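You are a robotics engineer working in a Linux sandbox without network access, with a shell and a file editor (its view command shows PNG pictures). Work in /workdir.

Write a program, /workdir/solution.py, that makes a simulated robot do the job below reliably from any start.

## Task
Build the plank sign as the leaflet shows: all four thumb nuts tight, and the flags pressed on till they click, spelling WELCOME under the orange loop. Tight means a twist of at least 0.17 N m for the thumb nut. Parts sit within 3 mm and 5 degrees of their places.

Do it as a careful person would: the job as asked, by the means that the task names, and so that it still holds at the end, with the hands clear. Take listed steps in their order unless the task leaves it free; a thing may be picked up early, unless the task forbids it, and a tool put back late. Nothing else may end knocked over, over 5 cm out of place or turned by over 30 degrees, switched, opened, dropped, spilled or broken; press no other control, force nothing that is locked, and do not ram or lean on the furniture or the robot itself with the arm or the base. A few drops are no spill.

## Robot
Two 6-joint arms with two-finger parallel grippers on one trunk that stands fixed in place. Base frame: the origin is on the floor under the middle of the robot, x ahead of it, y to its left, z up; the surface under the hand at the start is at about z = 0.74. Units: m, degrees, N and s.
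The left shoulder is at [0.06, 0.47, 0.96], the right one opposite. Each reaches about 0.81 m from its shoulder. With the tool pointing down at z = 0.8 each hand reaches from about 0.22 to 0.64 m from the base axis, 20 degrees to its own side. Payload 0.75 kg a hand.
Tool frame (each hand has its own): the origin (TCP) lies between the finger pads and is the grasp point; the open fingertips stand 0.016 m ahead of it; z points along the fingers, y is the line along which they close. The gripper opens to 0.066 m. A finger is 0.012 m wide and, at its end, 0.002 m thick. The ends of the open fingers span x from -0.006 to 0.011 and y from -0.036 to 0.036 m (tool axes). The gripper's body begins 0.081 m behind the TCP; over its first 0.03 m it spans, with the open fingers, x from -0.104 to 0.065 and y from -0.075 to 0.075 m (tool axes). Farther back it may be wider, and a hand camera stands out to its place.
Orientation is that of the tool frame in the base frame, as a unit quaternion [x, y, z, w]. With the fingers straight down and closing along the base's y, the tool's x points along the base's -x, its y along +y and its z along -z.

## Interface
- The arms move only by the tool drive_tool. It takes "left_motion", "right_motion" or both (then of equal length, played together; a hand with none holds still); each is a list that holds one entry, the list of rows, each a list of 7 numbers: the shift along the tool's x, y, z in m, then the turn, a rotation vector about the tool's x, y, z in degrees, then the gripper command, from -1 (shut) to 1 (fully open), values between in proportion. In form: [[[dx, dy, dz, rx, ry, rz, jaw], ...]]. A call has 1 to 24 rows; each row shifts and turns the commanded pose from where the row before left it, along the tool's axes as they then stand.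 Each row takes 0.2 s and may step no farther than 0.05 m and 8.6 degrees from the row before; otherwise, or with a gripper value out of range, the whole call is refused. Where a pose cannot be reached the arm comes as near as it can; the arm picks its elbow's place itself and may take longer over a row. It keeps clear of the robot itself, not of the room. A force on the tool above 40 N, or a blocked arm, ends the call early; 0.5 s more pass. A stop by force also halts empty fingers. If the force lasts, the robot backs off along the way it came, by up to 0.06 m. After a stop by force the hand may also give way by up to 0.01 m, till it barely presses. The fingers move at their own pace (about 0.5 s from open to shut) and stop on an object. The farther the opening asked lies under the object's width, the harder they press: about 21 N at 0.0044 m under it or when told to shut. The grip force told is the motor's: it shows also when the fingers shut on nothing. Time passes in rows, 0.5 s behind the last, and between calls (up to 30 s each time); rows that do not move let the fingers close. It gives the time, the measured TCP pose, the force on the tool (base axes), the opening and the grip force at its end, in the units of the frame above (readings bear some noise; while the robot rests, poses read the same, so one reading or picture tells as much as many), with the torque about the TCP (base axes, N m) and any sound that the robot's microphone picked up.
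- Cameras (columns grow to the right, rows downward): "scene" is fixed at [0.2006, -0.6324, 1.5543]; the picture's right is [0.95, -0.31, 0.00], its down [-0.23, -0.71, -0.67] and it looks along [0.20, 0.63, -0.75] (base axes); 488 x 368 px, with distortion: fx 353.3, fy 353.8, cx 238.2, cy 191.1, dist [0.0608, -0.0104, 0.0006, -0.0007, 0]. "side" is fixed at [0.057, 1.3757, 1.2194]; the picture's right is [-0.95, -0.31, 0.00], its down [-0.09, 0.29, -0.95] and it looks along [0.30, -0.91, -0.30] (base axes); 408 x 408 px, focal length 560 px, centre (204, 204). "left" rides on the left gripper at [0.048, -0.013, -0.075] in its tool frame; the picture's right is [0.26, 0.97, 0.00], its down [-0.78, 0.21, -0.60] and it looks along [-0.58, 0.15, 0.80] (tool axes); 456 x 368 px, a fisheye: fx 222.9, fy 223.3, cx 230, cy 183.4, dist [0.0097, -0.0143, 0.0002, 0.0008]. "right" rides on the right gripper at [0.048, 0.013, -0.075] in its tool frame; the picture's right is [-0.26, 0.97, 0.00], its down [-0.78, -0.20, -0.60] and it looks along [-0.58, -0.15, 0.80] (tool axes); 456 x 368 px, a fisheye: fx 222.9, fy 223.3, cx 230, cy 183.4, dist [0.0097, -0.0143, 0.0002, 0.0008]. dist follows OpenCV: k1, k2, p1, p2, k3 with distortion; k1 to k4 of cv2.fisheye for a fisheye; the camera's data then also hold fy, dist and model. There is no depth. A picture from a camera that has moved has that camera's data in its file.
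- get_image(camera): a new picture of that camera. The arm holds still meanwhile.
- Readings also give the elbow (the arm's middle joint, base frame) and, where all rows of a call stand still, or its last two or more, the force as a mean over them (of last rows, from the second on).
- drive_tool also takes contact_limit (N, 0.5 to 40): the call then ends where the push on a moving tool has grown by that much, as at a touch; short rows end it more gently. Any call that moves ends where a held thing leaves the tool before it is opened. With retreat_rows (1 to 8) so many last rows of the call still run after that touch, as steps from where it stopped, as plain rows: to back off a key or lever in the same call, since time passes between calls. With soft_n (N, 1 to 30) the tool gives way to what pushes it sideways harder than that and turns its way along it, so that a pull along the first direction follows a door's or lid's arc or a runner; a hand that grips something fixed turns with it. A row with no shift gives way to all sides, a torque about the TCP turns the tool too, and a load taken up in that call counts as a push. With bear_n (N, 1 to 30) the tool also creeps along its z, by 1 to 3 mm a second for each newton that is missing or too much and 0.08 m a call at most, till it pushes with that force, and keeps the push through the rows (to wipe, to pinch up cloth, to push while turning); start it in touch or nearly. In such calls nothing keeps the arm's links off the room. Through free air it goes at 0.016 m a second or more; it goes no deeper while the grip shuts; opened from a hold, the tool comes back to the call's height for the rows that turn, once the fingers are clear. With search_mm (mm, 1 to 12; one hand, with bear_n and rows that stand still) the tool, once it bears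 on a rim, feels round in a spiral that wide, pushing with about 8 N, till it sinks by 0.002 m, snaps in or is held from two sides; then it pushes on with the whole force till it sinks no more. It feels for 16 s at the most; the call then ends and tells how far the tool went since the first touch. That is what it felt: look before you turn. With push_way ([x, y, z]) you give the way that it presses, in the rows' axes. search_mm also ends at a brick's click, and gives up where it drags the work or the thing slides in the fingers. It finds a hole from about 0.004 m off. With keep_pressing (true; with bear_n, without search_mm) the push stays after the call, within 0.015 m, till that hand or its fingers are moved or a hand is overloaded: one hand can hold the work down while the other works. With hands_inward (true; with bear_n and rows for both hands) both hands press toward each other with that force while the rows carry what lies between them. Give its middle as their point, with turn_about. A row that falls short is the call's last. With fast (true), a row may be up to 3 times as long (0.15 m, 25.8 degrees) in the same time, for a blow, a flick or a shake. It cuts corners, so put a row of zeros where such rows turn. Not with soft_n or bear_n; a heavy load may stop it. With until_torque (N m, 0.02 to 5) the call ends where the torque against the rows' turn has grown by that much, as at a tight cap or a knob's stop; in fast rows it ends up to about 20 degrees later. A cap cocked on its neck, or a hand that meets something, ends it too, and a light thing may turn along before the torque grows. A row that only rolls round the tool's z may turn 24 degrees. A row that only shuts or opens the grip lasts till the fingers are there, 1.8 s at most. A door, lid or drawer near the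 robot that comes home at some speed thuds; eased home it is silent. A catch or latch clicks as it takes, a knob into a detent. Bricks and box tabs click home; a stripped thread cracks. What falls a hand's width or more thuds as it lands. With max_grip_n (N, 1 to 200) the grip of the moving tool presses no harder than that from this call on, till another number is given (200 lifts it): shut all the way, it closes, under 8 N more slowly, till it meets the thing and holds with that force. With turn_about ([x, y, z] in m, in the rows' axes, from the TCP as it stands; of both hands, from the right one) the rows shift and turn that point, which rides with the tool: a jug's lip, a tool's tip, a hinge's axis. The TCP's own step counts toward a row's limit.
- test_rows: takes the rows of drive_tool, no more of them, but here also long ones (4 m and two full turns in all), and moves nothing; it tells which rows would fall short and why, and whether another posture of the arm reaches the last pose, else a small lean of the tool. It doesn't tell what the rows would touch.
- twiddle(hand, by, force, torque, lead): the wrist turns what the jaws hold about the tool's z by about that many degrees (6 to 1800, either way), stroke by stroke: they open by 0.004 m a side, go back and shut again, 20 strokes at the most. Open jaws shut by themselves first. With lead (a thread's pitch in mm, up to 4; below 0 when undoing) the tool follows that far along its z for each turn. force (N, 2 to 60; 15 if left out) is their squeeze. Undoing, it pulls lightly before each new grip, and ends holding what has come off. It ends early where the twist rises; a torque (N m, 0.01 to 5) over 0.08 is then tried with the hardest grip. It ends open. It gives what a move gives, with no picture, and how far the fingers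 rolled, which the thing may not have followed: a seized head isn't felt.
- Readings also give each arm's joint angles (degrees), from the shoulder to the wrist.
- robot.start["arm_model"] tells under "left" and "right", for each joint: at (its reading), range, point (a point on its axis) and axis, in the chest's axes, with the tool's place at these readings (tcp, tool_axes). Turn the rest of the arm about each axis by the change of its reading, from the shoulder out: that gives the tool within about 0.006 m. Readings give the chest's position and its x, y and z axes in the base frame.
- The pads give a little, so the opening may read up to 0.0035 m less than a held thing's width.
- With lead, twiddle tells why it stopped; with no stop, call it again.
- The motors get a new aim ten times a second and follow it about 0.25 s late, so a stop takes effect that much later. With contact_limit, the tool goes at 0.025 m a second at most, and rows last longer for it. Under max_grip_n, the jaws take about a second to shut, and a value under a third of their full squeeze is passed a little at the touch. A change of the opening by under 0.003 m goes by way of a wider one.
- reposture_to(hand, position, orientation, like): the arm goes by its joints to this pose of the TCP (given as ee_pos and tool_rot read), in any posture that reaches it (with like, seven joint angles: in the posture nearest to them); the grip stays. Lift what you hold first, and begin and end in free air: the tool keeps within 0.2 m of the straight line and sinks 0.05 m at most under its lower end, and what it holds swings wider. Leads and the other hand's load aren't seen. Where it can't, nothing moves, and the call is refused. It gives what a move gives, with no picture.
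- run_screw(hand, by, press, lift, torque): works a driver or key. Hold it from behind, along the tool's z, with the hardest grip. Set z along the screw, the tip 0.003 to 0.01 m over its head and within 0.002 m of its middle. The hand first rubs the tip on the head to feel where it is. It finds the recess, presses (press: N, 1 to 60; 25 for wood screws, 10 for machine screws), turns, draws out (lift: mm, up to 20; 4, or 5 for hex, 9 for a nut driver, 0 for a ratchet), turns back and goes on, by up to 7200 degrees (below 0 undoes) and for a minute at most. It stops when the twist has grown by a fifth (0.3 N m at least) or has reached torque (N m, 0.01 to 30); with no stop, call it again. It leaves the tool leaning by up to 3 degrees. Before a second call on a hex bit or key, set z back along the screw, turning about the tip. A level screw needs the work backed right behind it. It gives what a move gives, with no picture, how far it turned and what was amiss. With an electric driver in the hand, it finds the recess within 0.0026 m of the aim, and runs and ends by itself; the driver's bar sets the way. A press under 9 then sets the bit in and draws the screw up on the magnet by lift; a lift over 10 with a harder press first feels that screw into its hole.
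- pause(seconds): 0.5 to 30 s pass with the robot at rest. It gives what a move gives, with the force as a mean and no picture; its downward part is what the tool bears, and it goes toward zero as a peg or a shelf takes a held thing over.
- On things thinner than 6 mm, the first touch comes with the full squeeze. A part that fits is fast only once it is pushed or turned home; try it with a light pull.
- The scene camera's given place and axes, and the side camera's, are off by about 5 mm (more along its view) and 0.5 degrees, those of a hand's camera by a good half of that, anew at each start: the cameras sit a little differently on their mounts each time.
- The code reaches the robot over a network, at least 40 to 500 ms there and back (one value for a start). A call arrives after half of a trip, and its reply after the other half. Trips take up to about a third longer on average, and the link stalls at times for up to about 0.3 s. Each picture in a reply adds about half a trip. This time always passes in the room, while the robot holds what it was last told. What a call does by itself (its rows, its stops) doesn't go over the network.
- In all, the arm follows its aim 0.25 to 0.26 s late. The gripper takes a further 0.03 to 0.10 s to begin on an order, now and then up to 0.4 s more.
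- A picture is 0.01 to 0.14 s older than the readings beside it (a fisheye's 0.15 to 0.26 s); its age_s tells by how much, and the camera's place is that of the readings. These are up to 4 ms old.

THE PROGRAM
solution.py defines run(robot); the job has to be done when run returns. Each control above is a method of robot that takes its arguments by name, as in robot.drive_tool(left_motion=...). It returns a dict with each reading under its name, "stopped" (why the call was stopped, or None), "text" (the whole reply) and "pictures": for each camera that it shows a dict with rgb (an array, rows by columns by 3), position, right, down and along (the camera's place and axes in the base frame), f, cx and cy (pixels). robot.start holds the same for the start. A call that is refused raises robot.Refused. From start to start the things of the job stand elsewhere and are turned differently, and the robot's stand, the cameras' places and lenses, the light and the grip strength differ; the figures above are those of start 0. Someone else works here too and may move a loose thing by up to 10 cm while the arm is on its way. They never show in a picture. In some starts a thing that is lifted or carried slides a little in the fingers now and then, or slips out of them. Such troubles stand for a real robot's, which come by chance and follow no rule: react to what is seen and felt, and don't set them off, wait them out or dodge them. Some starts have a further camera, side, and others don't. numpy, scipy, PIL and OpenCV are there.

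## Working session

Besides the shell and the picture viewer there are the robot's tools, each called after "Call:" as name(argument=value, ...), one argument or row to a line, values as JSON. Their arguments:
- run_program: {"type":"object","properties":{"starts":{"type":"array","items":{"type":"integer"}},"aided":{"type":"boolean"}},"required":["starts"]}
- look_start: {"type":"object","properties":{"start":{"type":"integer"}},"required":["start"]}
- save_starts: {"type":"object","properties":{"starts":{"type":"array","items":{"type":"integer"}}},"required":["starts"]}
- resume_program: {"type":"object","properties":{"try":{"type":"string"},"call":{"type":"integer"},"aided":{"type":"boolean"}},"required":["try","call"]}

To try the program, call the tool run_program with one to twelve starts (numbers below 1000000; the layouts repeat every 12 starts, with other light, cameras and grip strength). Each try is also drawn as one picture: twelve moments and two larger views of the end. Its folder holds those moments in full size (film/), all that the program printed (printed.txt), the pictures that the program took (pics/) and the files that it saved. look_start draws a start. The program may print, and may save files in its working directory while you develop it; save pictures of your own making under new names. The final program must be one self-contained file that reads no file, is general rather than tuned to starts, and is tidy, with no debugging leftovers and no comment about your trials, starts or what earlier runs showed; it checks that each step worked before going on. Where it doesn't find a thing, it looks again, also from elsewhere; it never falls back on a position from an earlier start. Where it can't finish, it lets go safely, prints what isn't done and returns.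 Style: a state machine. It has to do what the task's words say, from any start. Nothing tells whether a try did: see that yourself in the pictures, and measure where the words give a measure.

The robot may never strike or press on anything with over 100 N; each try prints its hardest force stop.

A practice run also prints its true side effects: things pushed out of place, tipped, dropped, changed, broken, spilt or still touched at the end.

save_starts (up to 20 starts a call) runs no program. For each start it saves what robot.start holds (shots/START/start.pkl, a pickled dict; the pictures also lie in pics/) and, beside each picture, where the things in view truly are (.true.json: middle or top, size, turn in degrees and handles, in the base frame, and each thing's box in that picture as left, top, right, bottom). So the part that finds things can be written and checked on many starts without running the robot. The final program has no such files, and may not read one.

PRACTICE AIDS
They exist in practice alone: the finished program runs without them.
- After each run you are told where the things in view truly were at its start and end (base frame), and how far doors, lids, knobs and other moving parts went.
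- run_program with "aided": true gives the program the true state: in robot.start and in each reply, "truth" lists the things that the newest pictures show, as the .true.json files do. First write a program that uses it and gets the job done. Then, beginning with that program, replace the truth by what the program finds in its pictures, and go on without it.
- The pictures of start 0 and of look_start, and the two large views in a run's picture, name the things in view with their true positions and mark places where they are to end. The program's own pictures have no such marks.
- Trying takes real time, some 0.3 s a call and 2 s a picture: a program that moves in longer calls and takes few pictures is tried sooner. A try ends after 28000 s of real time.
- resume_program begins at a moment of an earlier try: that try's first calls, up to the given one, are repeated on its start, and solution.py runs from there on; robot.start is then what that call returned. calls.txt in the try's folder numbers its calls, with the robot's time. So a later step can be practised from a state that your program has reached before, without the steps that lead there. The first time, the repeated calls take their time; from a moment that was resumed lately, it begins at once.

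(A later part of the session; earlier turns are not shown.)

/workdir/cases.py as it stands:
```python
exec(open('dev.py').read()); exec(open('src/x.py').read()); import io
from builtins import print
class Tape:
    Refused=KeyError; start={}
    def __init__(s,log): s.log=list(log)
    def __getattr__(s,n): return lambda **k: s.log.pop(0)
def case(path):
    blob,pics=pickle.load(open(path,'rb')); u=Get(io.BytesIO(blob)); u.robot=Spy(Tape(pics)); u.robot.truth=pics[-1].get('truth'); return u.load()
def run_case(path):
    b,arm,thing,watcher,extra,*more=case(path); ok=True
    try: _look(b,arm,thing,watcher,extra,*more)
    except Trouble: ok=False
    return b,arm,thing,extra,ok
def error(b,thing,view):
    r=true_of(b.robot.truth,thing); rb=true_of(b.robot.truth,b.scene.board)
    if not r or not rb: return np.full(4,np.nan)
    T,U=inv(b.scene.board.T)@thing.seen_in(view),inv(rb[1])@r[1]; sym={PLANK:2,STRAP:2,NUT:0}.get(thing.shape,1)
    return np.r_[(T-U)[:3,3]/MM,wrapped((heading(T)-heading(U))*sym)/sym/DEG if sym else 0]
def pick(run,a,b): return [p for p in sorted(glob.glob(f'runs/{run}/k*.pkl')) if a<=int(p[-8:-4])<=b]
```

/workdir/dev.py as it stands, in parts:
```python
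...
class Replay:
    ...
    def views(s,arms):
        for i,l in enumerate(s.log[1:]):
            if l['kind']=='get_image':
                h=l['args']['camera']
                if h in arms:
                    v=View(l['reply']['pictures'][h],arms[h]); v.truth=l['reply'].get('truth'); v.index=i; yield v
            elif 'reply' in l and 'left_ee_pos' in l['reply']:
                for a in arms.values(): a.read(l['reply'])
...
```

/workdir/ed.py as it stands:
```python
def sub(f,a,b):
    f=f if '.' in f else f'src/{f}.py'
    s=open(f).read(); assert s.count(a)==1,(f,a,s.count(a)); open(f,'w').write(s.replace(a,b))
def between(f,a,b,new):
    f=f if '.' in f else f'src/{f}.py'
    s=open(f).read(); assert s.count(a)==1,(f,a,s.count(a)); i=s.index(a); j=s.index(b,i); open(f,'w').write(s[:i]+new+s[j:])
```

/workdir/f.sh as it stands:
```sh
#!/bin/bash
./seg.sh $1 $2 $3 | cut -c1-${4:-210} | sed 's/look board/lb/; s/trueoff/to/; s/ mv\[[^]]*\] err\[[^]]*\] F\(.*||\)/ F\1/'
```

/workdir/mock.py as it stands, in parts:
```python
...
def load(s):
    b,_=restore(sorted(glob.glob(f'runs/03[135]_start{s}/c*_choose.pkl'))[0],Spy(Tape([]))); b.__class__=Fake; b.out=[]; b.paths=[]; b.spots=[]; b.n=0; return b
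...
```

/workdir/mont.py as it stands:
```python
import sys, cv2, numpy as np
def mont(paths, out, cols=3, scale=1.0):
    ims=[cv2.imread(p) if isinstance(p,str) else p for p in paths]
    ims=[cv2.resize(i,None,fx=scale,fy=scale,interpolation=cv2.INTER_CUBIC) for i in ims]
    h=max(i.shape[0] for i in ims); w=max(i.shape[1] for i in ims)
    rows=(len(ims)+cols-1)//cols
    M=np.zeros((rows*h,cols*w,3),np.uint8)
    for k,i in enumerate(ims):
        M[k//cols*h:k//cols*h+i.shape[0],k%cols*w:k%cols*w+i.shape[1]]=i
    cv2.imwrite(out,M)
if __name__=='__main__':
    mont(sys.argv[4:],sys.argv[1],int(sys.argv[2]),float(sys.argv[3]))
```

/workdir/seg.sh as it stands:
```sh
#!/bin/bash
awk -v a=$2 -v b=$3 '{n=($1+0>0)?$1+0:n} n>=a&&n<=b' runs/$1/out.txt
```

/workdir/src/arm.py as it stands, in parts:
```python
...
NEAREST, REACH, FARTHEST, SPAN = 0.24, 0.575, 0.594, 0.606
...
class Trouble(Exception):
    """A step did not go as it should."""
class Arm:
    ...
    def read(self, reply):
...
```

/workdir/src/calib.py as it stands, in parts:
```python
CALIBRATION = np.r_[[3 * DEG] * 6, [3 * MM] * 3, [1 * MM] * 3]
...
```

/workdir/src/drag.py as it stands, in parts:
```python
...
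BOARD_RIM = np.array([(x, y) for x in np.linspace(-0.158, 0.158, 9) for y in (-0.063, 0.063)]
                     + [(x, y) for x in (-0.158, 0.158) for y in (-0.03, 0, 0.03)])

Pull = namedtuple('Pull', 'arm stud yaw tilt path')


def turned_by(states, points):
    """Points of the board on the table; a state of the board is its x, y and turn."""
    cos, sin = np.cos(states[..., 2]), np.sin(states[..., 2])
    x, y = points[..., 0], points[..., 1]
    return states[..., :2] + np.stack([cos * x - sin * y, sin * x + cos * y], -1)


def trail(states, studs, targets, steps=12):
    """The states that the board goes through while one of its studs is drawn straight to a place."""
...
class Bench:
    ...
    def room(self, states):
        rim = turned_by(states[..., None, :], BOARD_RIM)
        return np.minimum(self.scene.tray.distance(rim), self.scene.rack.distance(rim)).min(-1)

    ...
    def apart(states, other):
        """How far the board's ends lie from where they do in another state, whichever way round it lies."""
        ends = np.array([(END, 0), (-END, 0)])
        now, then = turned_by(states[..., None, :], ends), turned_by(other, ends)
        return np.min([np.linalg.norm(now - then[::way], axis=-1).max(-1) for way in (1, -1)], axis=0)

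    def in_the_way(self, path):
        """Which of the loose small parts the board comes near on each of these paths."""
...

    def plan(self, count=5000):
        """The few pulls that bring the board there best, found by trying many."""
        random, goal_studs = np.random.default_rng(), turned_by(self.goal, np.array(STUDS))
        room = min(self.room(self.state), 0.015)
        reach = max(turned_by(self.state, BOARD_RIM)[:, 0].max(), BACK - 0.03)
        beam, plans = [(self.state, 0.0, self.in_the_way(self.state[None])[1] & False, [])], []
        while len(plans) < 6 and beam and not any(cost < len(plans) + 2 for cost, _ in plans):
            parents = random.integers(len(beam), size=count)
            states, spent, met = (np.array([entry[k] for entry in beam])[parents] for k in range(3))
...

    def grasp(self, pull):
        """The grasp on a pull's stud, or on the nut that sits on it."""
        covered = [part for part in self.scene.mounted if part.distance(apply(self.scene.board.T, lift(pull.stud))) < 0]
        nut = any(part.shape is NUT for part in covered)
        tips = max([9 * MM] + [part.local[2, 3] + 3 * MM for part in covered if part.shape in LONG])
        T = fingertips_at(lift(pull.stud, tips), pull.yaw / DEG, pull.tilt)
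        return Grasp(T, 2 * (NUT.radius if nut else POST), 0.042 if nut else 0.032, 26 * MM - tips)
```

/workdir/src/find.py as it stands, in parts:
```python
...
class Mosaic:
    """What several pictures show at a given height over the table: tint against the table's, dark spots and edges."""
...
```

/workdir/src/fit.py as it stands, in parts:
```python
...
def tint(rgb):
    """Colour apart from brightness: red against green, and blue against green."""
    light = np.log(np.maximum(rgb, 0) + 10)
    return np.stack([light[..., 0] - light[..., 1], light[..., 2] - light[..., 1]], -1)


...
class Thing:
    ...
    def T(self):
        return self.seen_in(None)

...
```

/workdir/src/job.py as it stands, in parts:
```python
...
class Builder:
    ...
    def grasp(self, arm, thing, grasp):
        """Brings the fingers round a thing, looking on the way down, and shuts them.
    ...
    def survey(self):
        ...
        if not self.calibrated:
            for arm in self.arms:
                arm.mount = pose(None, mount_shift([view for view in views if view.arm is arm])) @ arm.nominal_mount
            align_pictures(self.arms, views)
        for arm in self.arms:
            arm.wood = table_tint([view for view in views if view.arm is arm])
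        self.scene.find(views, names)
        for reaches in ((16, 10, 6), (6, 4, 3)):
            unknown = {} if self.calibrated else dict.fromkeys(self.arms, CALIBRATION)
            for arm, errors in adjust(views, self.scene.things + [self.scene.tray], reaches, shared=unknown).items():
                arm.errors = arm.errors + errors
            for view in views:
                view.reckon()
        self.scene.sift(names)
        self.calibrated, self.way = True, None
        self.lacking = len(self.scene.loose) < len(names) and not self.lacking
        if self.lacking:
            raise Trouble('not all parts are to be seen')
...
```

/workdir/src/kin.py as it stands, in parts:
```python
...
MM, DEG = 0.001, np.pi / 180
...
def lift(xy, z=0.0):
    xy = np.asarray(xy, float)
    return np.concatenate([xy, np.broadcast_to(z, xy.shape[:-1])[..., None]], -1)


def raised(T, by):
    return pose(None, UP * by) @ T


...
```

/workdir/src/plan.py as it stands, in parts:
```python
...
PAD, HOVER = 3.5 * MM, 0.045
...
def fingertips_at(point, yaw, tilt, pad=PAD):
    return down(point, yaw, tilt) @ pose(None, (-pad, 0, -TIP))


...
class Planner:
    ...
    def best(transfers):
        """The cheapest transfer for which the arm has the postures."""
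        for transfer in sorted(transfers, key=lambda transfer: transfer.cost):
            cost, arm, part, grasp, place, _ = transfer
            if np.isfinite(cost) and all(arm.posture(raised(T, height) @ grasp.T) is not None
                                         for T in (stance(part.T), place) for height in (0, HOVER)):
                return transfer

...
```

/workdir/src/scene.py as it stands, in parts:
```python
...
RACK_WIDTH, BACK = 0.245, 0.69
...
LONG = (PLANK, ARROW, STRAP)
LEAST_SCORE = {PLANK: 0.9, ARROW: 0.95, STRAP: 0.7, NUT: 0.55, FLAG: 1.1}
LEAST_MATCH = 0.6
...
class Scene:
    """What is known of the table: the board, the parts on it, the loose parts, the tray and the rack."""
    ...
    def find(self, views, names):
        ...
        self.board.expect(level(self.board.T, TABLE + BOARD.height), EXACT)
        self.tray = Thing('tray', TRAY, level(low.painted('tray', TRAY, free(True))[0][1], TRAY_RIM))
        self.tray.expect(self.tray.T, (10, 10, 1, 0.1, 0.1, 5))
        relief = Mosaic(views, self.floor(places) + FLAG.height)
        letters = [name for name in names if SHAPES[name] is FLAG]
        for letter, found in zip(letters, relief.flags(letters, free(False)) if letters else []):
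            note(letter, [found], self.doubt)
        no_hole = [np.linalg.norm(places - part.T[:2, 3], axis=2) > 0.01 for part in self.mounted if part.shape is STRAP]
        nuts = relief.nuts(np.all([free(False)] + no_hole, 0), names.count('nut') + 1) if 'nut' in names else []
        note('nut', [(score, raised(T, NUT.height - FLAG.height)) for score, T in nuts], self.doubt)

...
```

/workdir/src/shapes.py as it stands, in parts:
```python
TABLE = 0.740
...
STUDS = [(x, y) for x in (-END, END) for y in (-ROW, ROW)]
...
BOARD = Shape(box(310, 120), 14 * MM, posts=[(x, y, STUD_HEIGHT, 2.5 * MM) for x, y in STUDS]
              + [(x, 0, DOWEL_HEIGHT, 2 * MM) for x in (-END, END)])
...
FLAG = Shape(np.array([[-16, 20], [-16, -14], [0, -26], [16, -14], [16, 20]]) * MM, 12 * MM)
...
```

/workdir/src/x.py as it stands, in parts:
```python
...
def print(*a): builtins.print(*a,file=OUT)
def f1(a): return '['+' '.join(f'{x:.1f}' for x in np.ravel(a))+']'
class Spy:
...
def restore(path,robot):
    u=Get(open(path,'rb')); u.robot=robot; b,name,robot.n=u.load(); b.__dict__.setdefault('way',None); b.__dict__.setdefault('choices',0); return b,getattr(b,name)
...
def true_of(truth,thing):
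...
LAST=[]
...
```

```bash
cd /workdir; cat > e1.py <<'E'
from ed import *
between('drag',"    def plan(self, count=5000):","    def grasp(self, pull):",'''    def extended(self, ways, studs, aims):
        """Each of these ways with one more pull, which draws a stud to an aim with the hand that suits it best."""
        states, spent, met, _ = (np.array(column) if k < 3 else None for k, column in enumerate(zip(*ways)))
        path = trail(states, studs, aims)
        turn, held = path[..., 2] - states[:, 2], turned_by(path, studs)
        depth = turned_by(path[..., None, :], BOARD.outline)[..., 0]
        back = max(turned_by(self.state, BOARD_RIM)[:, 0].max(), BACK - 0.03)
        excess = [min(self.room(self.state), 0.015) - self.room(path), depth.max(2) - back, 0.1 * (np.abs(turn) - 100 * DEG),
                  self.scene.front - 0.03 - depth.min(2), self.goal[0] - 0.015 - path[..., 0]]
        spent = spent + 1 + 3 * np.linalg.norm(held[-1] - held[0], axis=1)
        spent += sum(np.maximum(each, 0).max(0) for each in excess) / (2 * MM)
        hands, strains = [], []
        for arm in self.arms:
            lean = np.arctan2(*(held[0] - arm.shoulder[:2]).T[::-1])
            for tilt in (0, 12, 24, 34):
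                tools = fingertips_at(lift(held[::4], TABLE + 0.024), (lean + turn[::4]) / DEG, tilt)
                strain = np.maximum(arm.strain(tools, REACH), arm.strain(raised(tools, HOVER), REACH + 0.01))
                hands.append((arm, lean - states[:, 2], tilt))
                strains.append(strain.max(0) + (tilt / 25) ** 2)
        spent, met = spent + np.min(strains, axis=0), met | self.in_the_way(path[::2])[1]
        return [Way(path[-1, k], spent[k], met[k], ways[k].pulls + [Pull(arm, studs[k], yaws[k], tilt, path[:, k])])
                for k, (arm, yaws, tilt) in enumerate(hands[best] for best in np.argmin(strains, axis=0)) if spent[k] < 50]

    def plan(self, count=4000):
        """The few pulls that bring the board there best, found by trying many."""
        def cost(ways, scale):
            misses = self.apart(np.array([way.state for way in ways]), self.goal)
            return [way.spent + 0.7 * way.met.sum() for way in ways] + np.maximum(misses - 6 * MM, 0) / scale

        random, studs = np.random.default_rng(), np.array(STUDS)
        goals = turned_by(self.goal, studs)
        beam, plans = [Way(self.state, 0.0, self.in_the_way(self.state[None])[1] & False, [])], []
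        for _ in range(4):
            ways = [beam[k] for k in random.integers(len(beam), size=count)]
            held = studs[random.integers(4, size=count)]
            places = turned_by(np.array([way.state for way in ways]), held)
            aims = np.where(random.random((count, 1)) < 0.6, goals[random.integers(4, size=count)], places)
            ways = self.extended(ways, held, aims + random.choice([0.004, 0.02, 0.04, 0.08], (count, 1)) * random.normal(size=(count, 2)))
            if not ways:
                break
            ways = [ways[k] for k in cost(ways, 0.06).argsort()]
            cells = np.round([way.state / (0.015, 0.015, 4 * DEG) for way in ways])
            beam = [ways[k] for k in np.sort(np.unique(cells, return_index=True, axis=0)[1])[:500]]
            homes = np.vstack([goals[::1 if np.sin(way.state[2]) > 0 else -1] for way in beam])
            plans += ways + self.extended([way for way in beam for _ in studs], np.tile(studs, (len(beam), 1)), homes)
        if not plans:
            raise Trouble('no hand reaches the board')
        return plans[cost(plans, 4 * MM).argmin()].pulls

''')
sub('drag',"Pull = namedtuple('Pull', 'arm stud yaw tilt path')","Pull = namedtuple('Pull', 'arm stud yaw tilt path')\nWay = namedtuple('Way', 'state spent met pulls')")
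sub('drag',"states, spent, met, _ = (np.array(column) if k < 3 else None for k, column in enumerate(zip(*ways)))","states, spent, met = (np.array(column) for column in list(zip(*ways))[:3])")
E
python3 e1.py; export OMP_NUM_THREADS=1 OPENBLAS_NUM_THREADS=1; LEFT=15 python3 mock.py 35 47 35 47 32 44 43 55 53 > /tmp/m1 2>&1 & LEFT=15 python3 mock.py 38 50 38 50 45 46 48 49 52 >/tmp/m2 2>&1; wait; cat /tmp/m1 /tmp/m2
```

```text
35 18s 4 plan5:7s L>r8:4 C>r0:4 nu>r24:6 pullr0(r57>362,6,-0) pullr24(r64>369,-17,-9) pulll0(r54>399,-14,-14) pulll0(r19>494,-42,-31) pullr24(r-3>333,-22,-89)
47 12s 3 plan5:7s L>r8:4 C>r0:4 pulll0(r25>404,48,-1) pulll24(r25>390,56,2) pullr0(r16>485,39,27) pullr12(r19>492,2,47) pulll34(r2>322,-34,88)
35 51s 2 plan4:50s C>r0:4 pulll34(r43>446,43,14) pullr12(r24>493,73,13) pulll12(r22>475,1,38) pulll12(r-7>332,-28,91)
47 7s 2 plan5:7s C>r0:4 pulll0(r21>413,51,-5) pulll24(r9>421,75,5) pulll12(r12>430,-7,41) pullr0(r27>442,-10,44) pulll12(r-8>321,-32,91)
32 7s 2 plan3:7s O>r0:4 pulll0(r68>397,51,-178) pullr0(r46>457,-7,-142) pulll12(r14>329,13,-91)
44 8s 2 plan4:8s O>r0:4 pulll0(r76>395,-0,-159) pullr0(r35>448,-9,-141) pulll12(r18>393,6,-117) pulll0(r23>326,13,-91)
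43 24s 6 plan3:6s C>r16:5 L>r8:5 W>r31:8 E>r0:4 nu>r0:4 pulll24(r27>374,119,-222) pulll0(r15>438,88,119) pullr12(r16>370,87,89)
55 20s 6 plan3:6s L>r16:5 C>r16:5 W>l31:8 E>r0:4 nu>r0:4 pulll0(r22>378,86,-132) pullr0(r20>424,91,-114) pulll0(r14>357,94,-93)
53 3s 1 plan2:3s pulll12(r19>462,76,60) pulll12(r21>357,46,90)
38 12s 3 plan4:6s O>r0:4 nu>r0:4 pulll0(r62>409,15,4) pullr0(r37>472,-22,33) pulll24(r8>371,-10,76) pulll0(r14>334,-7,91)
50 12s 3 plan4:6s O>r0:4 nu>r0:4 pullr0(r60>490,-27,20) pulll34(r12>379,-9,63) pulll0(r13>320,-10,88)
38 58s 3 plan4:6s O>r0:4 nu>r0:4 pullr0(r24>395,-63,18) pullr0(r20>467,-34,33) pulll24(r20>447,-9,48) pulll24(r13>315,-9,88) plan1:2s pullr0(r24>319,-17,90)
50 15s 3 plan4:6s O>r0:4 nu>r0:4 pulll12(r20>380,-47,28) pullr0(r22>444,-4,33) pulll12(r13>349,-6,69) pulll0(r10>309,-10,84) plan1:3s pullr0(r22>318,-11,93)
45 12s 3 plan2:7s E>r16:5 nu>r0:4 pulll0(r19>411,119,-70) pullr12(r17>357,84,-91)
46 15s 4 plan2:7s M>r0:4 O>r8:5 nu>l0:4 pullr0(r18>390,30,-111) pulll0(r19>337,31,-91)
48 11s 3 plan2:7s W>l16:6 nu>r8:4 pulll12(r28>376,151,-114) pulll0(r17>321,129,-90)
49 12s 3 plan2:7s M>r0:4 nu>r8:5 pullr0(r11>382,-27,-112) pulll0(r18>332,5,-90)
52 11s 3 plan2:7s C>r0:4 nu>r8:5 pulll0(r18>426,65,-63) pullr12(r18>363,51,-90)
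```

```bash
cd /workdir; grep -n -A1 -E "SURVEY|not all" runs/035_start46/out.txt | cut -c1-220 | head -20; cat w27.py; ./f.sh 035_start50 157 330 200 | cut -c1-200 | grep -v gaps
```

```text
1:0 t=0 SURVEY
2:survey: not all parts are to be seen
3-    bo m0.92 M m0.97 E m0.97 L m0.97 C m0.95 O m0.94 pu m0.97 W m0.88 gr m0.91 bl m0.93 st m0.97 nu m0.97 st m0.95 nu m0.93 nu m0.99 nu m0.94 cpu 85
--
5:47 t=108 SURVEY
6-    bo m0.91 C m0.98 E m0.98 M m0.95 O m0.93 L m0.97 pu m0.95 gr m0.95 W m0.88 bl m0.93 st m0.96 st m0.97 nu m0.96 nu m0.94 nu m0.92 nu m0.89 cpu 61
--
13:93 t=220 SURVEY
14-    bo m0.93 E m0.99 C m1.00 E m0.98 O m0.95 M m0.95 pu m0.96 L m0.97 gr m0.95 W m0.89 st m0.97 bl m0.93 st m0.97 nu m0.95 nu m0.96 nu m0.92 nu m0.88 cpu 57
exec(open('cases.py').read())
run,n=sys.argv[1],int(sys.argv[2])
L=pickle.load(open(f'runs/{run}/l{n:04d}_survey.pkl','rb'))
class Tape2(Tape):
    def __getattr__(s,n):
        def f(**k):
            if n=='get_image':
                while s.log[0]['kind']!='get_image': s.last=s.log.pop(0)['reply']
                return s.log.pop(0)['reply']
            while s.log[0]['kind']!='get_image': s.last=s.log.pop(0)['reply']
            return s.last
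        return f
b,st=restore(f'runs/{run}/c{n:04d}_survey.pkl',Spy(Tape2(L))); b.arms[0].partner,b.arms[1].partner=b.arms[::-1]
t0=time.time(); st(); print(time.time()-t0)
truth={}
for l in L:
    for t in l['reply'].get('truth') or []: truth[t['name'],tuple(t['centre'])]=t
for t in b.scene.things:
    r=true_of(truth.values(),t); print(t.name[:3],f'm{t.match:.2f}',f1((t.T-r[1])[:3,3]/MM) if r else '?',end='; ')
  157 lb m0.94/93 mv[4.5 0.4 -2.1 -0.6] err[1.9 2.5 -1.9 0.7] F[1.2 -0.2 -7.0]
157 t=340 CHOOSE
157 t=340 FETCH purple plank left tilt 0 open 16 cost 0.2 from [464.0 276.5 762.9] to [283.4 -3.2 759.9] mount
  160 look purple m1.00/139 mv[1.8 0.4 -0.2 -0.0] err[1.7 3.9 -1.4 -0.3] F[-9.7 5.2 1.3]
  163 look purple m0.99/132 mv[1.1 -0.0 0.2 0.0] err[2.8 3.9 -1.1 -0.3] F[0.5 -0.2 -6.1]
      shut 39.6 of 41.0 F[9.0 -4.3 0.0]
167 t=358 PRESENT
   >168  | stopped in row 22 (left hand): the held thing left the tool; the commanded pose is now the measured 
present: stopped in row 22 (left hand): the held thing left the tool; the commanded pose is now the measured one
168 t=364 RECOVER
174 t=374 SURVEY
survey: not all parts are to be seen
    bo m0.91 L m0.98 pu m0.98 O m0.91 M m0.97 C m0.97 W m0.93 E m0.92 E m0.90 gr m0.97 st m0.98 st m0.98 nu m0.91 bl m0.92 nu m0.90 nu m0.78 cpu 58
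215 t=445 RECOVER
218 t=480 SURVEY
    bo m0.92 L m0.97 pu m0.97 O m0.93 E m0.97 M m0.95 W m0.94 C m0.98 E m0.92 gr m0.96 st m0.97 st m0.99 nu m0.93 bl m0.92 nu m0.88 nu m0.85 cpu 64
259 t=550 CHOOSE
259 t=550 VERIFY
  262 lb m0.79/89 F[-5.9 -11.9 1.5] || purple m0.99/138 err[0.4 0.7 0.0 -0.0] to[-0.7 -0.5 0.0 0.0] tilt 0
done: purple plank
262 t=587 CHOOSE
262 t=587 FETCH black plank left tilt 0 open 16 cost 0.4 from [468.2 530.1 746.7] to [324.1 -8.9 761.4] mount
  266 look black  m0.98/185 mv[-0.7 -1.1 -0.4 -0.1] err[-1.9 2.8 -2.0 -0.1] F[2.4 0.2 4.3]
  268 look black  m0.99/185 mv[-0.4 -0.3 -1.1 -0.1] err[-2.2 2.5 -3.1 -0.3] F[2.3 1.1 4.8]
      shut 39.6 of 41.0 F[4.6 1.2 4.5]
270 t=607 PRESENT
   >271  | stopped in row 10 (left hand): the held thing left the tool; the commanded pose is now the measured 
present: stopped in row 10 (left hand): the held thing left the tool; the commanded pose is now the measured one
271 t=610 RECOVER
278 t=623 SURVEY
    bo m0.93 pu m1.00 L m0.98 O m0.93 M m0.96 E m0.97 E m0.96 W m0.93 C m0.98 gr m0.98 st m0.97 st m0.99 bl m0.93 nu m0.92 nu m0.93 nu m0.93 nu m0.84 cpu 62
319 t=694 CHOOSE
319 t=694 FETCH black plank left tilt 0 open 16 cost 0.4 from [467.4 526.9 747.2] to [324.4 -5.2 762.0] mount
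  323 look black  m0.35/187 mv[-1.7 -1.7 -0.8 0.4]  F[1.6 0.6 3.3]
fetch: the black plank is not where it was
323 t=735 RECOVER
327 t=746 SURVEY
    bo m0.92 pu m1.00 L m0.99 O m0.94 E m0.98 E m0.96 M m0.96 W m0.94 C m0.99 gr m0.97 st m0.98 st m0.98 bl m0.91 nu m0.90 nu m0.95 nu m0.91 nu m0.91 cpu 54
```

```bash
cd /workdir; cat > w40.py <<'E'
exec(open('cases.py').read())
def replay(run,n):
    L=pickle.load(open(f'runs/{run}/l{n:04d}_survey.pkl','rb'))
    class Tape2(Tape):
        def __getattr__(s,n):
            def f(**k):
                while s.log and s.log[0]['kind']!='get_image': s.last=s.log.pop(0)['reply']
                return s.log.pop(0)['reply'] if n=='get_image' else s.last
            return f
    b,st=restore(f'runs/{run}/c{n:04d}_survey.pkl',Spy(Tape2(L)))
    truth={}
    for l in L:
        for t in l['reply'].get('truth') or []: truth[t['name'],tuple(t['centre'])]=t
    return b,st,list(truth.values())
if __name__=='__main__':
    b,st,truth=replay(sys.argv[1],int(sys.argv[2]))
    _sift=Scene.sift
    def sift(s,names):
        for t in s.loose:
            r=true_of(truth,t); print(t.name[:3],f's{t.score:.2f} m{t.match:.2f}/{t.support:.0f}',f1(t.T[:3,3]/MM),f1((t.T-r[1])[:3,3]/MM) if r else '?')
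        _sift(s,names)
    Scene.sift=sift
    _fl=Mosaic.flags
    def flags(s,l,a):
        r=_fl(s,l,a); print([(x,round(float(sc),2),f1(T[:2,3]/MM)) for x,(sc,T) in zip(l,r)]); return r
    Mosaic.flags=flags
    _nu=Mosaic.nuts
    def nuts(s,a,c):
        r=_nu(s,a,c); print([(round(float(sc),2),f1(T[:2,3]/MM)) for (sc,T) in r]); cv2.imwrite('/tmp/mos.png',np.dstack([128+s.tint[...,1]*150,128+s.dark*400,128+s.tint[...,0]*150]).clip(0,255).astype(np.uint8)[::-1,::-1]); return r
    Mosaic.nuts=nuts
    try: st()
    except Trouble as e: print(e)
    print([(t['name'][:5],t['centre'][:2],t['tilt']) for t in truth if 'nut' in t['name'] or 'cream' in t['name']])
    pickle.dump([(v.rgb.astype(np.uint8),v.T,v.f,v.c) for v in LAST],open('/tmp/views.pkl','wb'))
E
export OMP_NUM_THREADS=1; python3 w40.py 035_start50 174 > /tmp/m2 2>&1; cp /tmp/mos.png /tmp/mos50.png;  python3 w40.py 035_start46 47 > /tmp/m1 2>&1; cat /tmp/m1 /tmp/m2 | cut -c1-600; python3 mont.py /tmp/m.png 1 1.3 /tmp/mos.png /tmp/mos50.png
```

```text
[('W', 1.8, '[622.0 -148.0]'), ('E', 1.83, '[500.4 -501.6]'), ('L', 1.75, '[625.2 -85.6]'), ('C', 1.83, '[300.4 -469.6]'), ('O', 1.83, '[345.2 13.6]'), ('M', 1.82, '[342.0 -165.6]'), ('E', 1.85, '[646.0 -248.8]')]
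[(1.19, '[274.8 -152.8]'), (1.19, '[394.8 -319.2]'), (1.17, '[281.2 82.4]'), (1.05, '[454.0 -316.0]'), (0.51, '[506.8 -106.4]')]
pur s1.79 m0.95/796 [466.0 330.9 764.1] [-4.0 4.9 0.1]
bla s1.59 m0.93/1400 [460.2 399.2 764.2] [-4.3 4.8 -0.1]
gre s1.70 m0.95/688 [471.6 263.0 763.9] [-3.4 4.0 -0.1]
str s1.52 m0.96/429 [379.7 454.6 762.0] [-5.3 4.6 1.5]
str s1.37 m0.97/459 [539.9 468.5 761.2] [-5.1 5.5 0.7]
str s0.92 m0.68/282 [676.9 416.3 748.2] ?
W s1.80 m0.88/193 [621.2 -147.7 751.9] [-1.6 4.5 -0.1]
E s1.83 m0.98/138 [498.2 -502.0 752.3] ?
L s1.75 m0.97/197 [626.2 -85.5 751.9] [-1.9 3.8 -0.1]
C s1.83 m0.98/86 [301.0 -470.3 752.5] [3.4 1.8 0.5]
O s1.83 m0.93/171 [344.9 13.8 751.7] [-1.7 1.9 -0.3]
M s1.82 m0.95/173 [342.5 -165.5 751.9] [0.5 1.5 -0.1]
E s1.85 m0.56/99 [654.3 -244.4 752.2] [8.1 8.9 0.2]
nut s1.19 m0.96/94 [275.1 -152.1 753.0] [0.1 0.9 0.5]
nut s1.19 m0.92/112 [394.6 -319.9 757.3] [1.6 2.1 0.8]
nut s1.17 m0.94/82 [282.0 82.4 752.8] [-3.0 1.4 0.3]
nut s1.05 m0.89/122 [453.2 -317.4 757.1] [1.2 2.6 0.6]
[('thumb', [0.285, 0.081], 0), ('thumb', [0.275, -0.153], 0), ('thumb', [0.393, -0.322], 0), ('thumb', [0.452, -0.32], 0), ('cream', [0.645, -0.256], 0)]
[('W', 1.73, '[335.6 -359.2]'), ('E', 1.76, '[418.8 -300.0]'), ('L', 1.85, '[522.8 -309.6]'), ('C', 1.65, '[546.8 -383.2]'), ('O', 1.88, '[345.2 -285.6]'), ('M', 1.72, '[402.8 -460.0]'), ('E', 1.73, '[466.8 -223.2]')]
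[(1.15, '[319.6 -237.6]'), (0.94, '[409.2 -360.8]'), (0.83, '[607.6 -156.0]'), (0.69, '[239.6 20.0]'), (0.66, '[233.2 -5.6]')]
pur s1.80 m0.98/337 [281.9 -4.8 759.2] [-0.1 1.2 -2.8]
pur s0.95 m0.41/626 [276.8 -180.6 759.0] ?
bla s1.02 m0.92/1123 [467.8 530.3 746.4] [-1.5 4.0 -1.9]
gre s1.57 m0.97/900 [462.6 208.0 762.8] [-0.4 3.0 -1.2]
str s1.49 m0.98/467 [391.6 408.1 760.2] [-0.4 3.1 -0.3]
str s1.42 m0.98/446 [552.3 405.0 759.3] [0.3 4.0 -1.2]
str s0.94 m0.67/268 [681.1 414.4 745.7] ?
W s1.73 m0.93/86 [335.8 -358.2 756.0] [2.8 2.0 0.0]
E s1.76 m0.90/135 [418.5 -298.8 756.2] ?
L s1.85 m0.98/117 [521.2 -309.2 756.1] [-0.2 2.6 0.1]
C s1.65 m0.97/124 [547.3 -382.8 755.9] [0.6 3.3 -0.1]
O s1.88 m0.91/80 [346.1 -285.2 755.9] [2.5 1.6 -0.1]
M s1.72 m0.97/103 [401.9 -460.4 752.0] [2.9 2.8 0.0]
E s1.73 m0.92/106 [466.6 -222.1 756.2] [0.4 1.9 0.2]
nut s1.15 m0.91/67 [319.2 -237.9 757.2] [2.2 1.1 0.7]
nut s0.94 m0.78/113 [408.0 -360.1 757.2] [2.0 1.9 0.7]
nut s0.83 m0.90/107 [608.1 -155.6 753.3] [-0.9 2.4 0.8]
nut s0.69 m0.51/37 [241.5 16.1 753.1] ?
nut s0.66 m0.56/37 [232.8 -6.3 753.0] ?
not all parts are to be seen
[('thumb', [0.609, -0.158], 0), ('thumb', [0.406, -0.362], 0), ('thumb', [0.262, -0.225], 0), ('thumb', [0.317, -0.239], 0), ('cream', [0.464, -0.226], 0)]
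```

View /tmp/m.png

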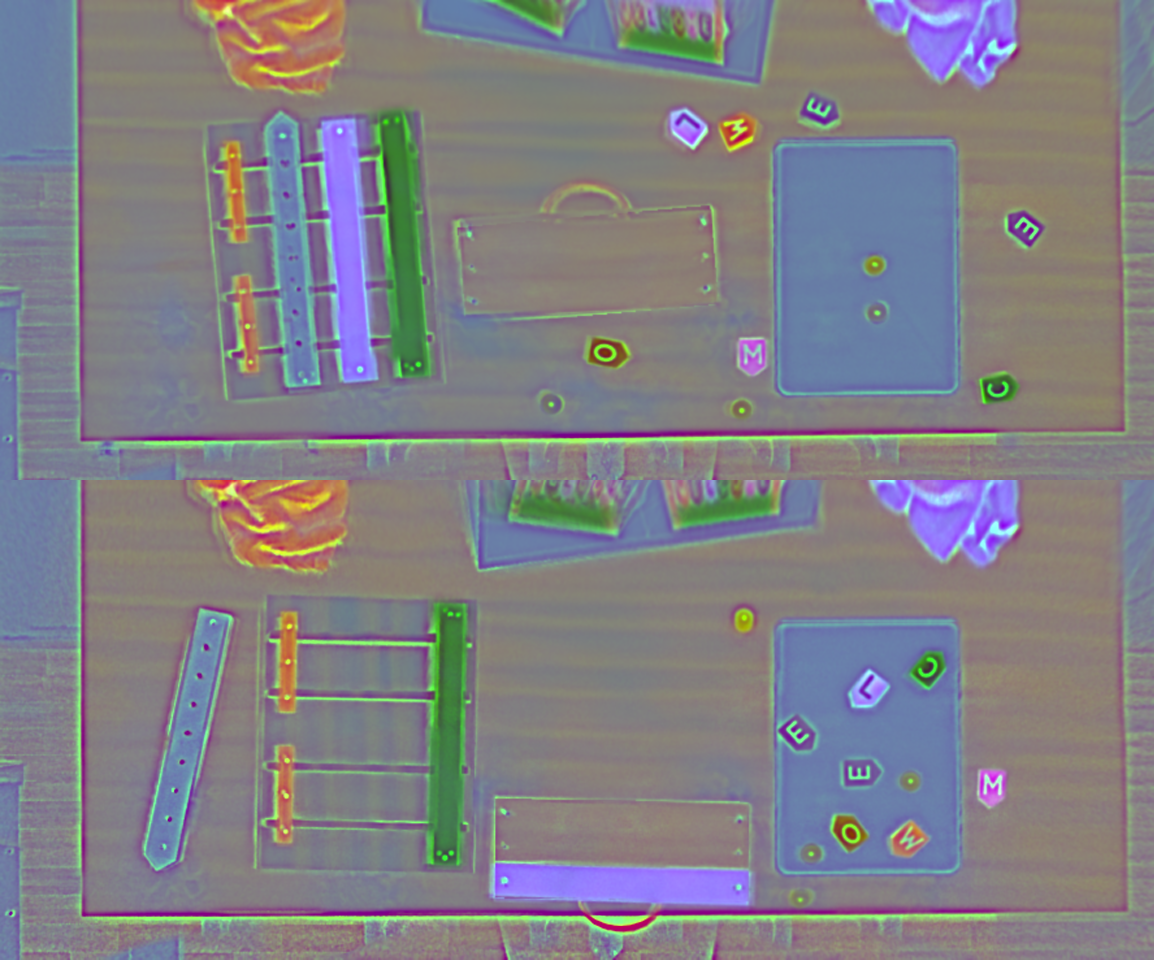

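```bash
cd /workdir; cat > e1.py <<'E'
from ed import *
sub('scene',"names.count('nut') + 1) if","names.count('nut') + 5) if")
sub('scene',"NUT: 0.55, FLAG","NUT: 0.45, FLAG")
sub('job',"""            unknown = {} if self.calibrated else dict.fromkeys(self.arms, CALIBRATION)
""","""            for part in self.scene.loose:
                if part.match < 0.75 and part.shape not in LONG:
                    part.local = part.expected
            unknown = {} if self.calibrated else dict.fromkeys(self.arms, CALIBRATION)
""")
E
python3 e1.py; export OMP_NUM_THREADS=1; python3 w40.py 035_start50 174 > /tmp/m2 2>&1 & python3 w40.py 035_start46 47 > /tmp/m1 2>&1; wait;  python3 w40.py 035_start50 218 > /tmp/m3 2>&1 & python3 w40.py 035_start46 0 > /tmp/m4 2>&1; wait; cat /tmp/m1 /tmp/m4 /tmp/m2 /tmp/m3| cut -c1-400 | grep -E '^(nut|E|not|\[\([01])'
```

```text
[(1.19, '[274.8 -152.8]'), (1.19, '[394.8 -319.2]'), (1.17, '[281.2 82.4]'), (1.05, '[454.0 -316.0]'), (0.51, '[506.8 -106.4]'), (0.5, '[698.8 -450.4]'), (0.5, '[604.4 -156.0]'), (0.49, '[513.2 301.6]'), (0.48, '[734.0 448.8]')]
E s1.83 m0.97/138 [498.3 -502.1 752.4] ?
E s1.85 m1.00/102 [644.3 -248.5 752.2] [-2.0 4.8 0.2]
nut s1.19 m0.96/94 [275.1 -152.1 753.0] [0.1 0.9 0.5]
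nut s1.19 m0.92/112 [394.6 -320.0 757.3] [1.6 2.0 0.8]
nut s1.17 m0.94/83 [281.9 82.4 752.8] [-3.1 1.4 0.3]
nut s1.05 m0.91/122 [453.2 -317.4 757.1] [1.2 2.6 0.6]
nut s0.51 m0.54/140 [508.7 -105.2 762.6] ?
nut s0.50 m0.68/82 [692.9 -448.3 752.9] ?
nut s0.50 m0.61/104 [603.2 -156.4 752.9] ?
nut s0.49 m0.50/89 [512.8 301.9 753.0] ?
nut s0.48 m0.65/61 [733.1 447.0 753.0] ?
[(1.22, '[276.4 -151.2]'), (1.22, '[396.4 -317.6]'), (1.11, '[455.6 -314.4]'), (1.1, '[284.4 80.8]'), (0.54, '[703.6 -447.2]'), (0.52, '[506.8 367.2]'), (0.52, '[606.0 -154.4]'), (0.51, '[508.4 -103.2]'), (0.51, '[513.2 300.0]')]
E s1.87 m0.99/125 [645.1 -248.0 752.1] [-1.1 5.3 0.1]
E s1.80 m0.97/143 [499.5 -501.6 752.3] ?
nut s1.22 m0.97/84 [275.8 -152.4 752.8] [0.8 0.6 0.3]
nut s1.22 m0.91/113 [395.4 -319.7 757.4] [2.4 2.3 0.9]
nut s1.11 m0.99/105 [454.0 -317.1 757.2] [2.0 2.9 0.7]
nut s1.10 m0.94/113 [282.7 82.3 752.8] [-2.3 1.3 0.3]
nut s0.54 m0.62/99 [698.5 -445.4 753.0] ?
nut s0.52 m0.52/88 [506.9 367.6 753.2] ?
nut s0.52 m0.62/118 [603.5 -155.6 752.9] ?
nut s0.51 m0.48/133 [509.7 -104.7 764.5] ?
nut s0.51 m0.56/85 [512.9 301.0 753.0] ?
[(1.15, '[319.6 -237.6]'), (0.94, '[409.2 -360.8]'), (0.83, '[607.6 -156.0]'), (0.69, '[239.6 20.0]'), (0.66, '[233.2 -5.6]'), (0.59, '[239.6 -29.6]'), (0.52, '[372.4 141.6]'), (0.5, '[722.8 -466.4]'), (0.49, '[697.2 -453.6]')]
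E s1.76 m0.90/135 [418.4 -298.8 756.2] ?
E s1.73 m0.92/107 [466.5 -222.0 756.3] [0.3 2.0 0.3]
nut s1.15 m0.88/67 [319.3 -237.9 757.2] [2.3 1.1 0.7]
nut s0.94 m0.77/113 [408.0 -360.2 757.2] [2.0 1.8 0.7]
nut s0.83 m0.89/108 [607.9 -155.5 753.2] [-1.1 2.5 0.7]
nut s0.69 m0.42/37 [241.6 19.1 753.0] ?
nut s0.66 m0.55/36 [233.2 -5.5 753.0] ?
nut s0.59 m0.45/65 [241.9 -28.0 753.0] ?
nut s0.52 m0.47/119 [371.8 140.6 768.5] ?
nut s0.50 m0.45/69 [721.0 -463.8 753.0] ?
nut s0.49 m0.67/93 [691.7 -450.1 752.9] ?
[(1.21, '[318.0 -237.6]'), (1.1, '[409.2 -360.8]'), (0.8, '[607.6 -156.0]'), (0.71, '[239.6 20.0]'), (0.63, '[233.2 -4.0]'), (0.59, '[239.6 -28.0]'), (0.56, '[697.2 -453.6]'), (0.53, '[724.4 -466.4]'), (0.53, '[372.4 141.6]')]
E s1.72 m0.92/121 [466.3 -222.0 756.1] [0.0 2.0 0.1]
E s1.77 m0.97/129 [418.4 -298.9 756.2] ?
nut s1.21 m0.91/85 [319.1 -237.7 757.1] [2.1 1.3 0.6]
nut s1.10 m0.89/123 [408.0 -359.7 757.3] [2.0 2.3 0.8]
nut s0.80 m0.84/120 [607.9 -155.1 753.1] [-1.1 2.9 0.6]
nut s0.71 m0.47/62 [239.9 20.2 752.9] ?
nut s0.63 m0.55/53 [232.5 -4.7 753.0] ?
nut s0.59 m0.50/64 [240.2 -26.4 753.0] ?
nut s0.56 m0.68/80 [690.4 -450.4 752.9] ?
nut s0.53 m0.39/59 [720.6 -463.8 753.0] ?
nut s0.53 m0.48/92 [371.8 140.9 768.9] ?
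```

```bash
cd /workdir; ls; ls src; cat build.sh; cat v/conf.json; wc -l src/*.py src/head.txt
```

```text
__pycache__
build.sh
cal1.py
cal2.py
cal3.py
cal4.py
cal5.py
cases.py
dev.py
e1.py
ed.py
f.sh
fing.py
geo1.py
geo2.py
geo3.py
geo4.py
geo5.py
j1.py
j2.py
lay.py
lg.py
mock.py
mont.py
nuts.py
old
pics
rect.py
redo.py
runs
seg.sh
shots
sm.sh
solution.py
src
start0
t1.py
t2.py
t3.py
t4.py
t5.py
t6.py
t7.py
tr.sh
v
w1.py
w10.py
w11.py
w12.py
w13.py
w14.py
w15.py
w16.py
w17.py
w18.py
w19.py
w2.py
w20.py
w21.py
w22.py
w23.py
w24.py
w25.py
w26.py
w27.py
w28.py
w29.py
w3.py
w30.py
w31.py
w32.py
w33.py
w34.py
w35.py
w36.py
w37.py
w38.py
w39.py
w4.py
w40.py
w5.py
w6.py
w7.py
w8.py
w9.py
arm.py
calib.py
cam.py
drag.py
find.py
fit.py
head.txt
job.py
kin.py
plan.py
scene.py
shapes.py
x.py
#!/bin/bash
# ./build.sh [harness]: joins the sources into solution.py
cd /workdir; python3 - "$@" <<'PY'
import sys
parts=[open(f'src/{f}.py').read() for f in 'kin shapes cam fit arm calib find scene plan drag job'.split()]
imports=['from collections import namedtuple','','import cv2','import numpy as np','from scipy.optimize import linear_sum_assignment','from scipy.spatial.transform import Rotation as Rot']
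body=['\n'.join(l for l in p.split('\n') if not l.startswith(('import ','from '))).strip('\n') for p in parts]
head=open('src/head.txt').read()
text=head+'\n'.join(imports)+'\n\n'+'\n\n\n'.join(body)+'\n'
for f in sys.argv[1:]: text+='\n\n'+open(f'src/{f}.py').read()
open('solution.py','w').write(text)
PY
python3 -m py_compile solution.py
{"setbacks":7,"wall":4500,"resume":"/workdir/runs/035_start54/c0792_choose.pkl","exp":{"54":"/workdir/v/exp_turn.py"}}
   333 src/arm.py
    92 src/calib.py
    85 src/cam.py
   120 src/drag.py
   131 src/find.py
   354 src/fit.py
   554 src/job.py
   117 src/kin.py
   193 src/plan.py
   125 src/scene.py
    58 src/shapes.py
   114 src/x.py
     6 src/head.txt
  2282 total
```

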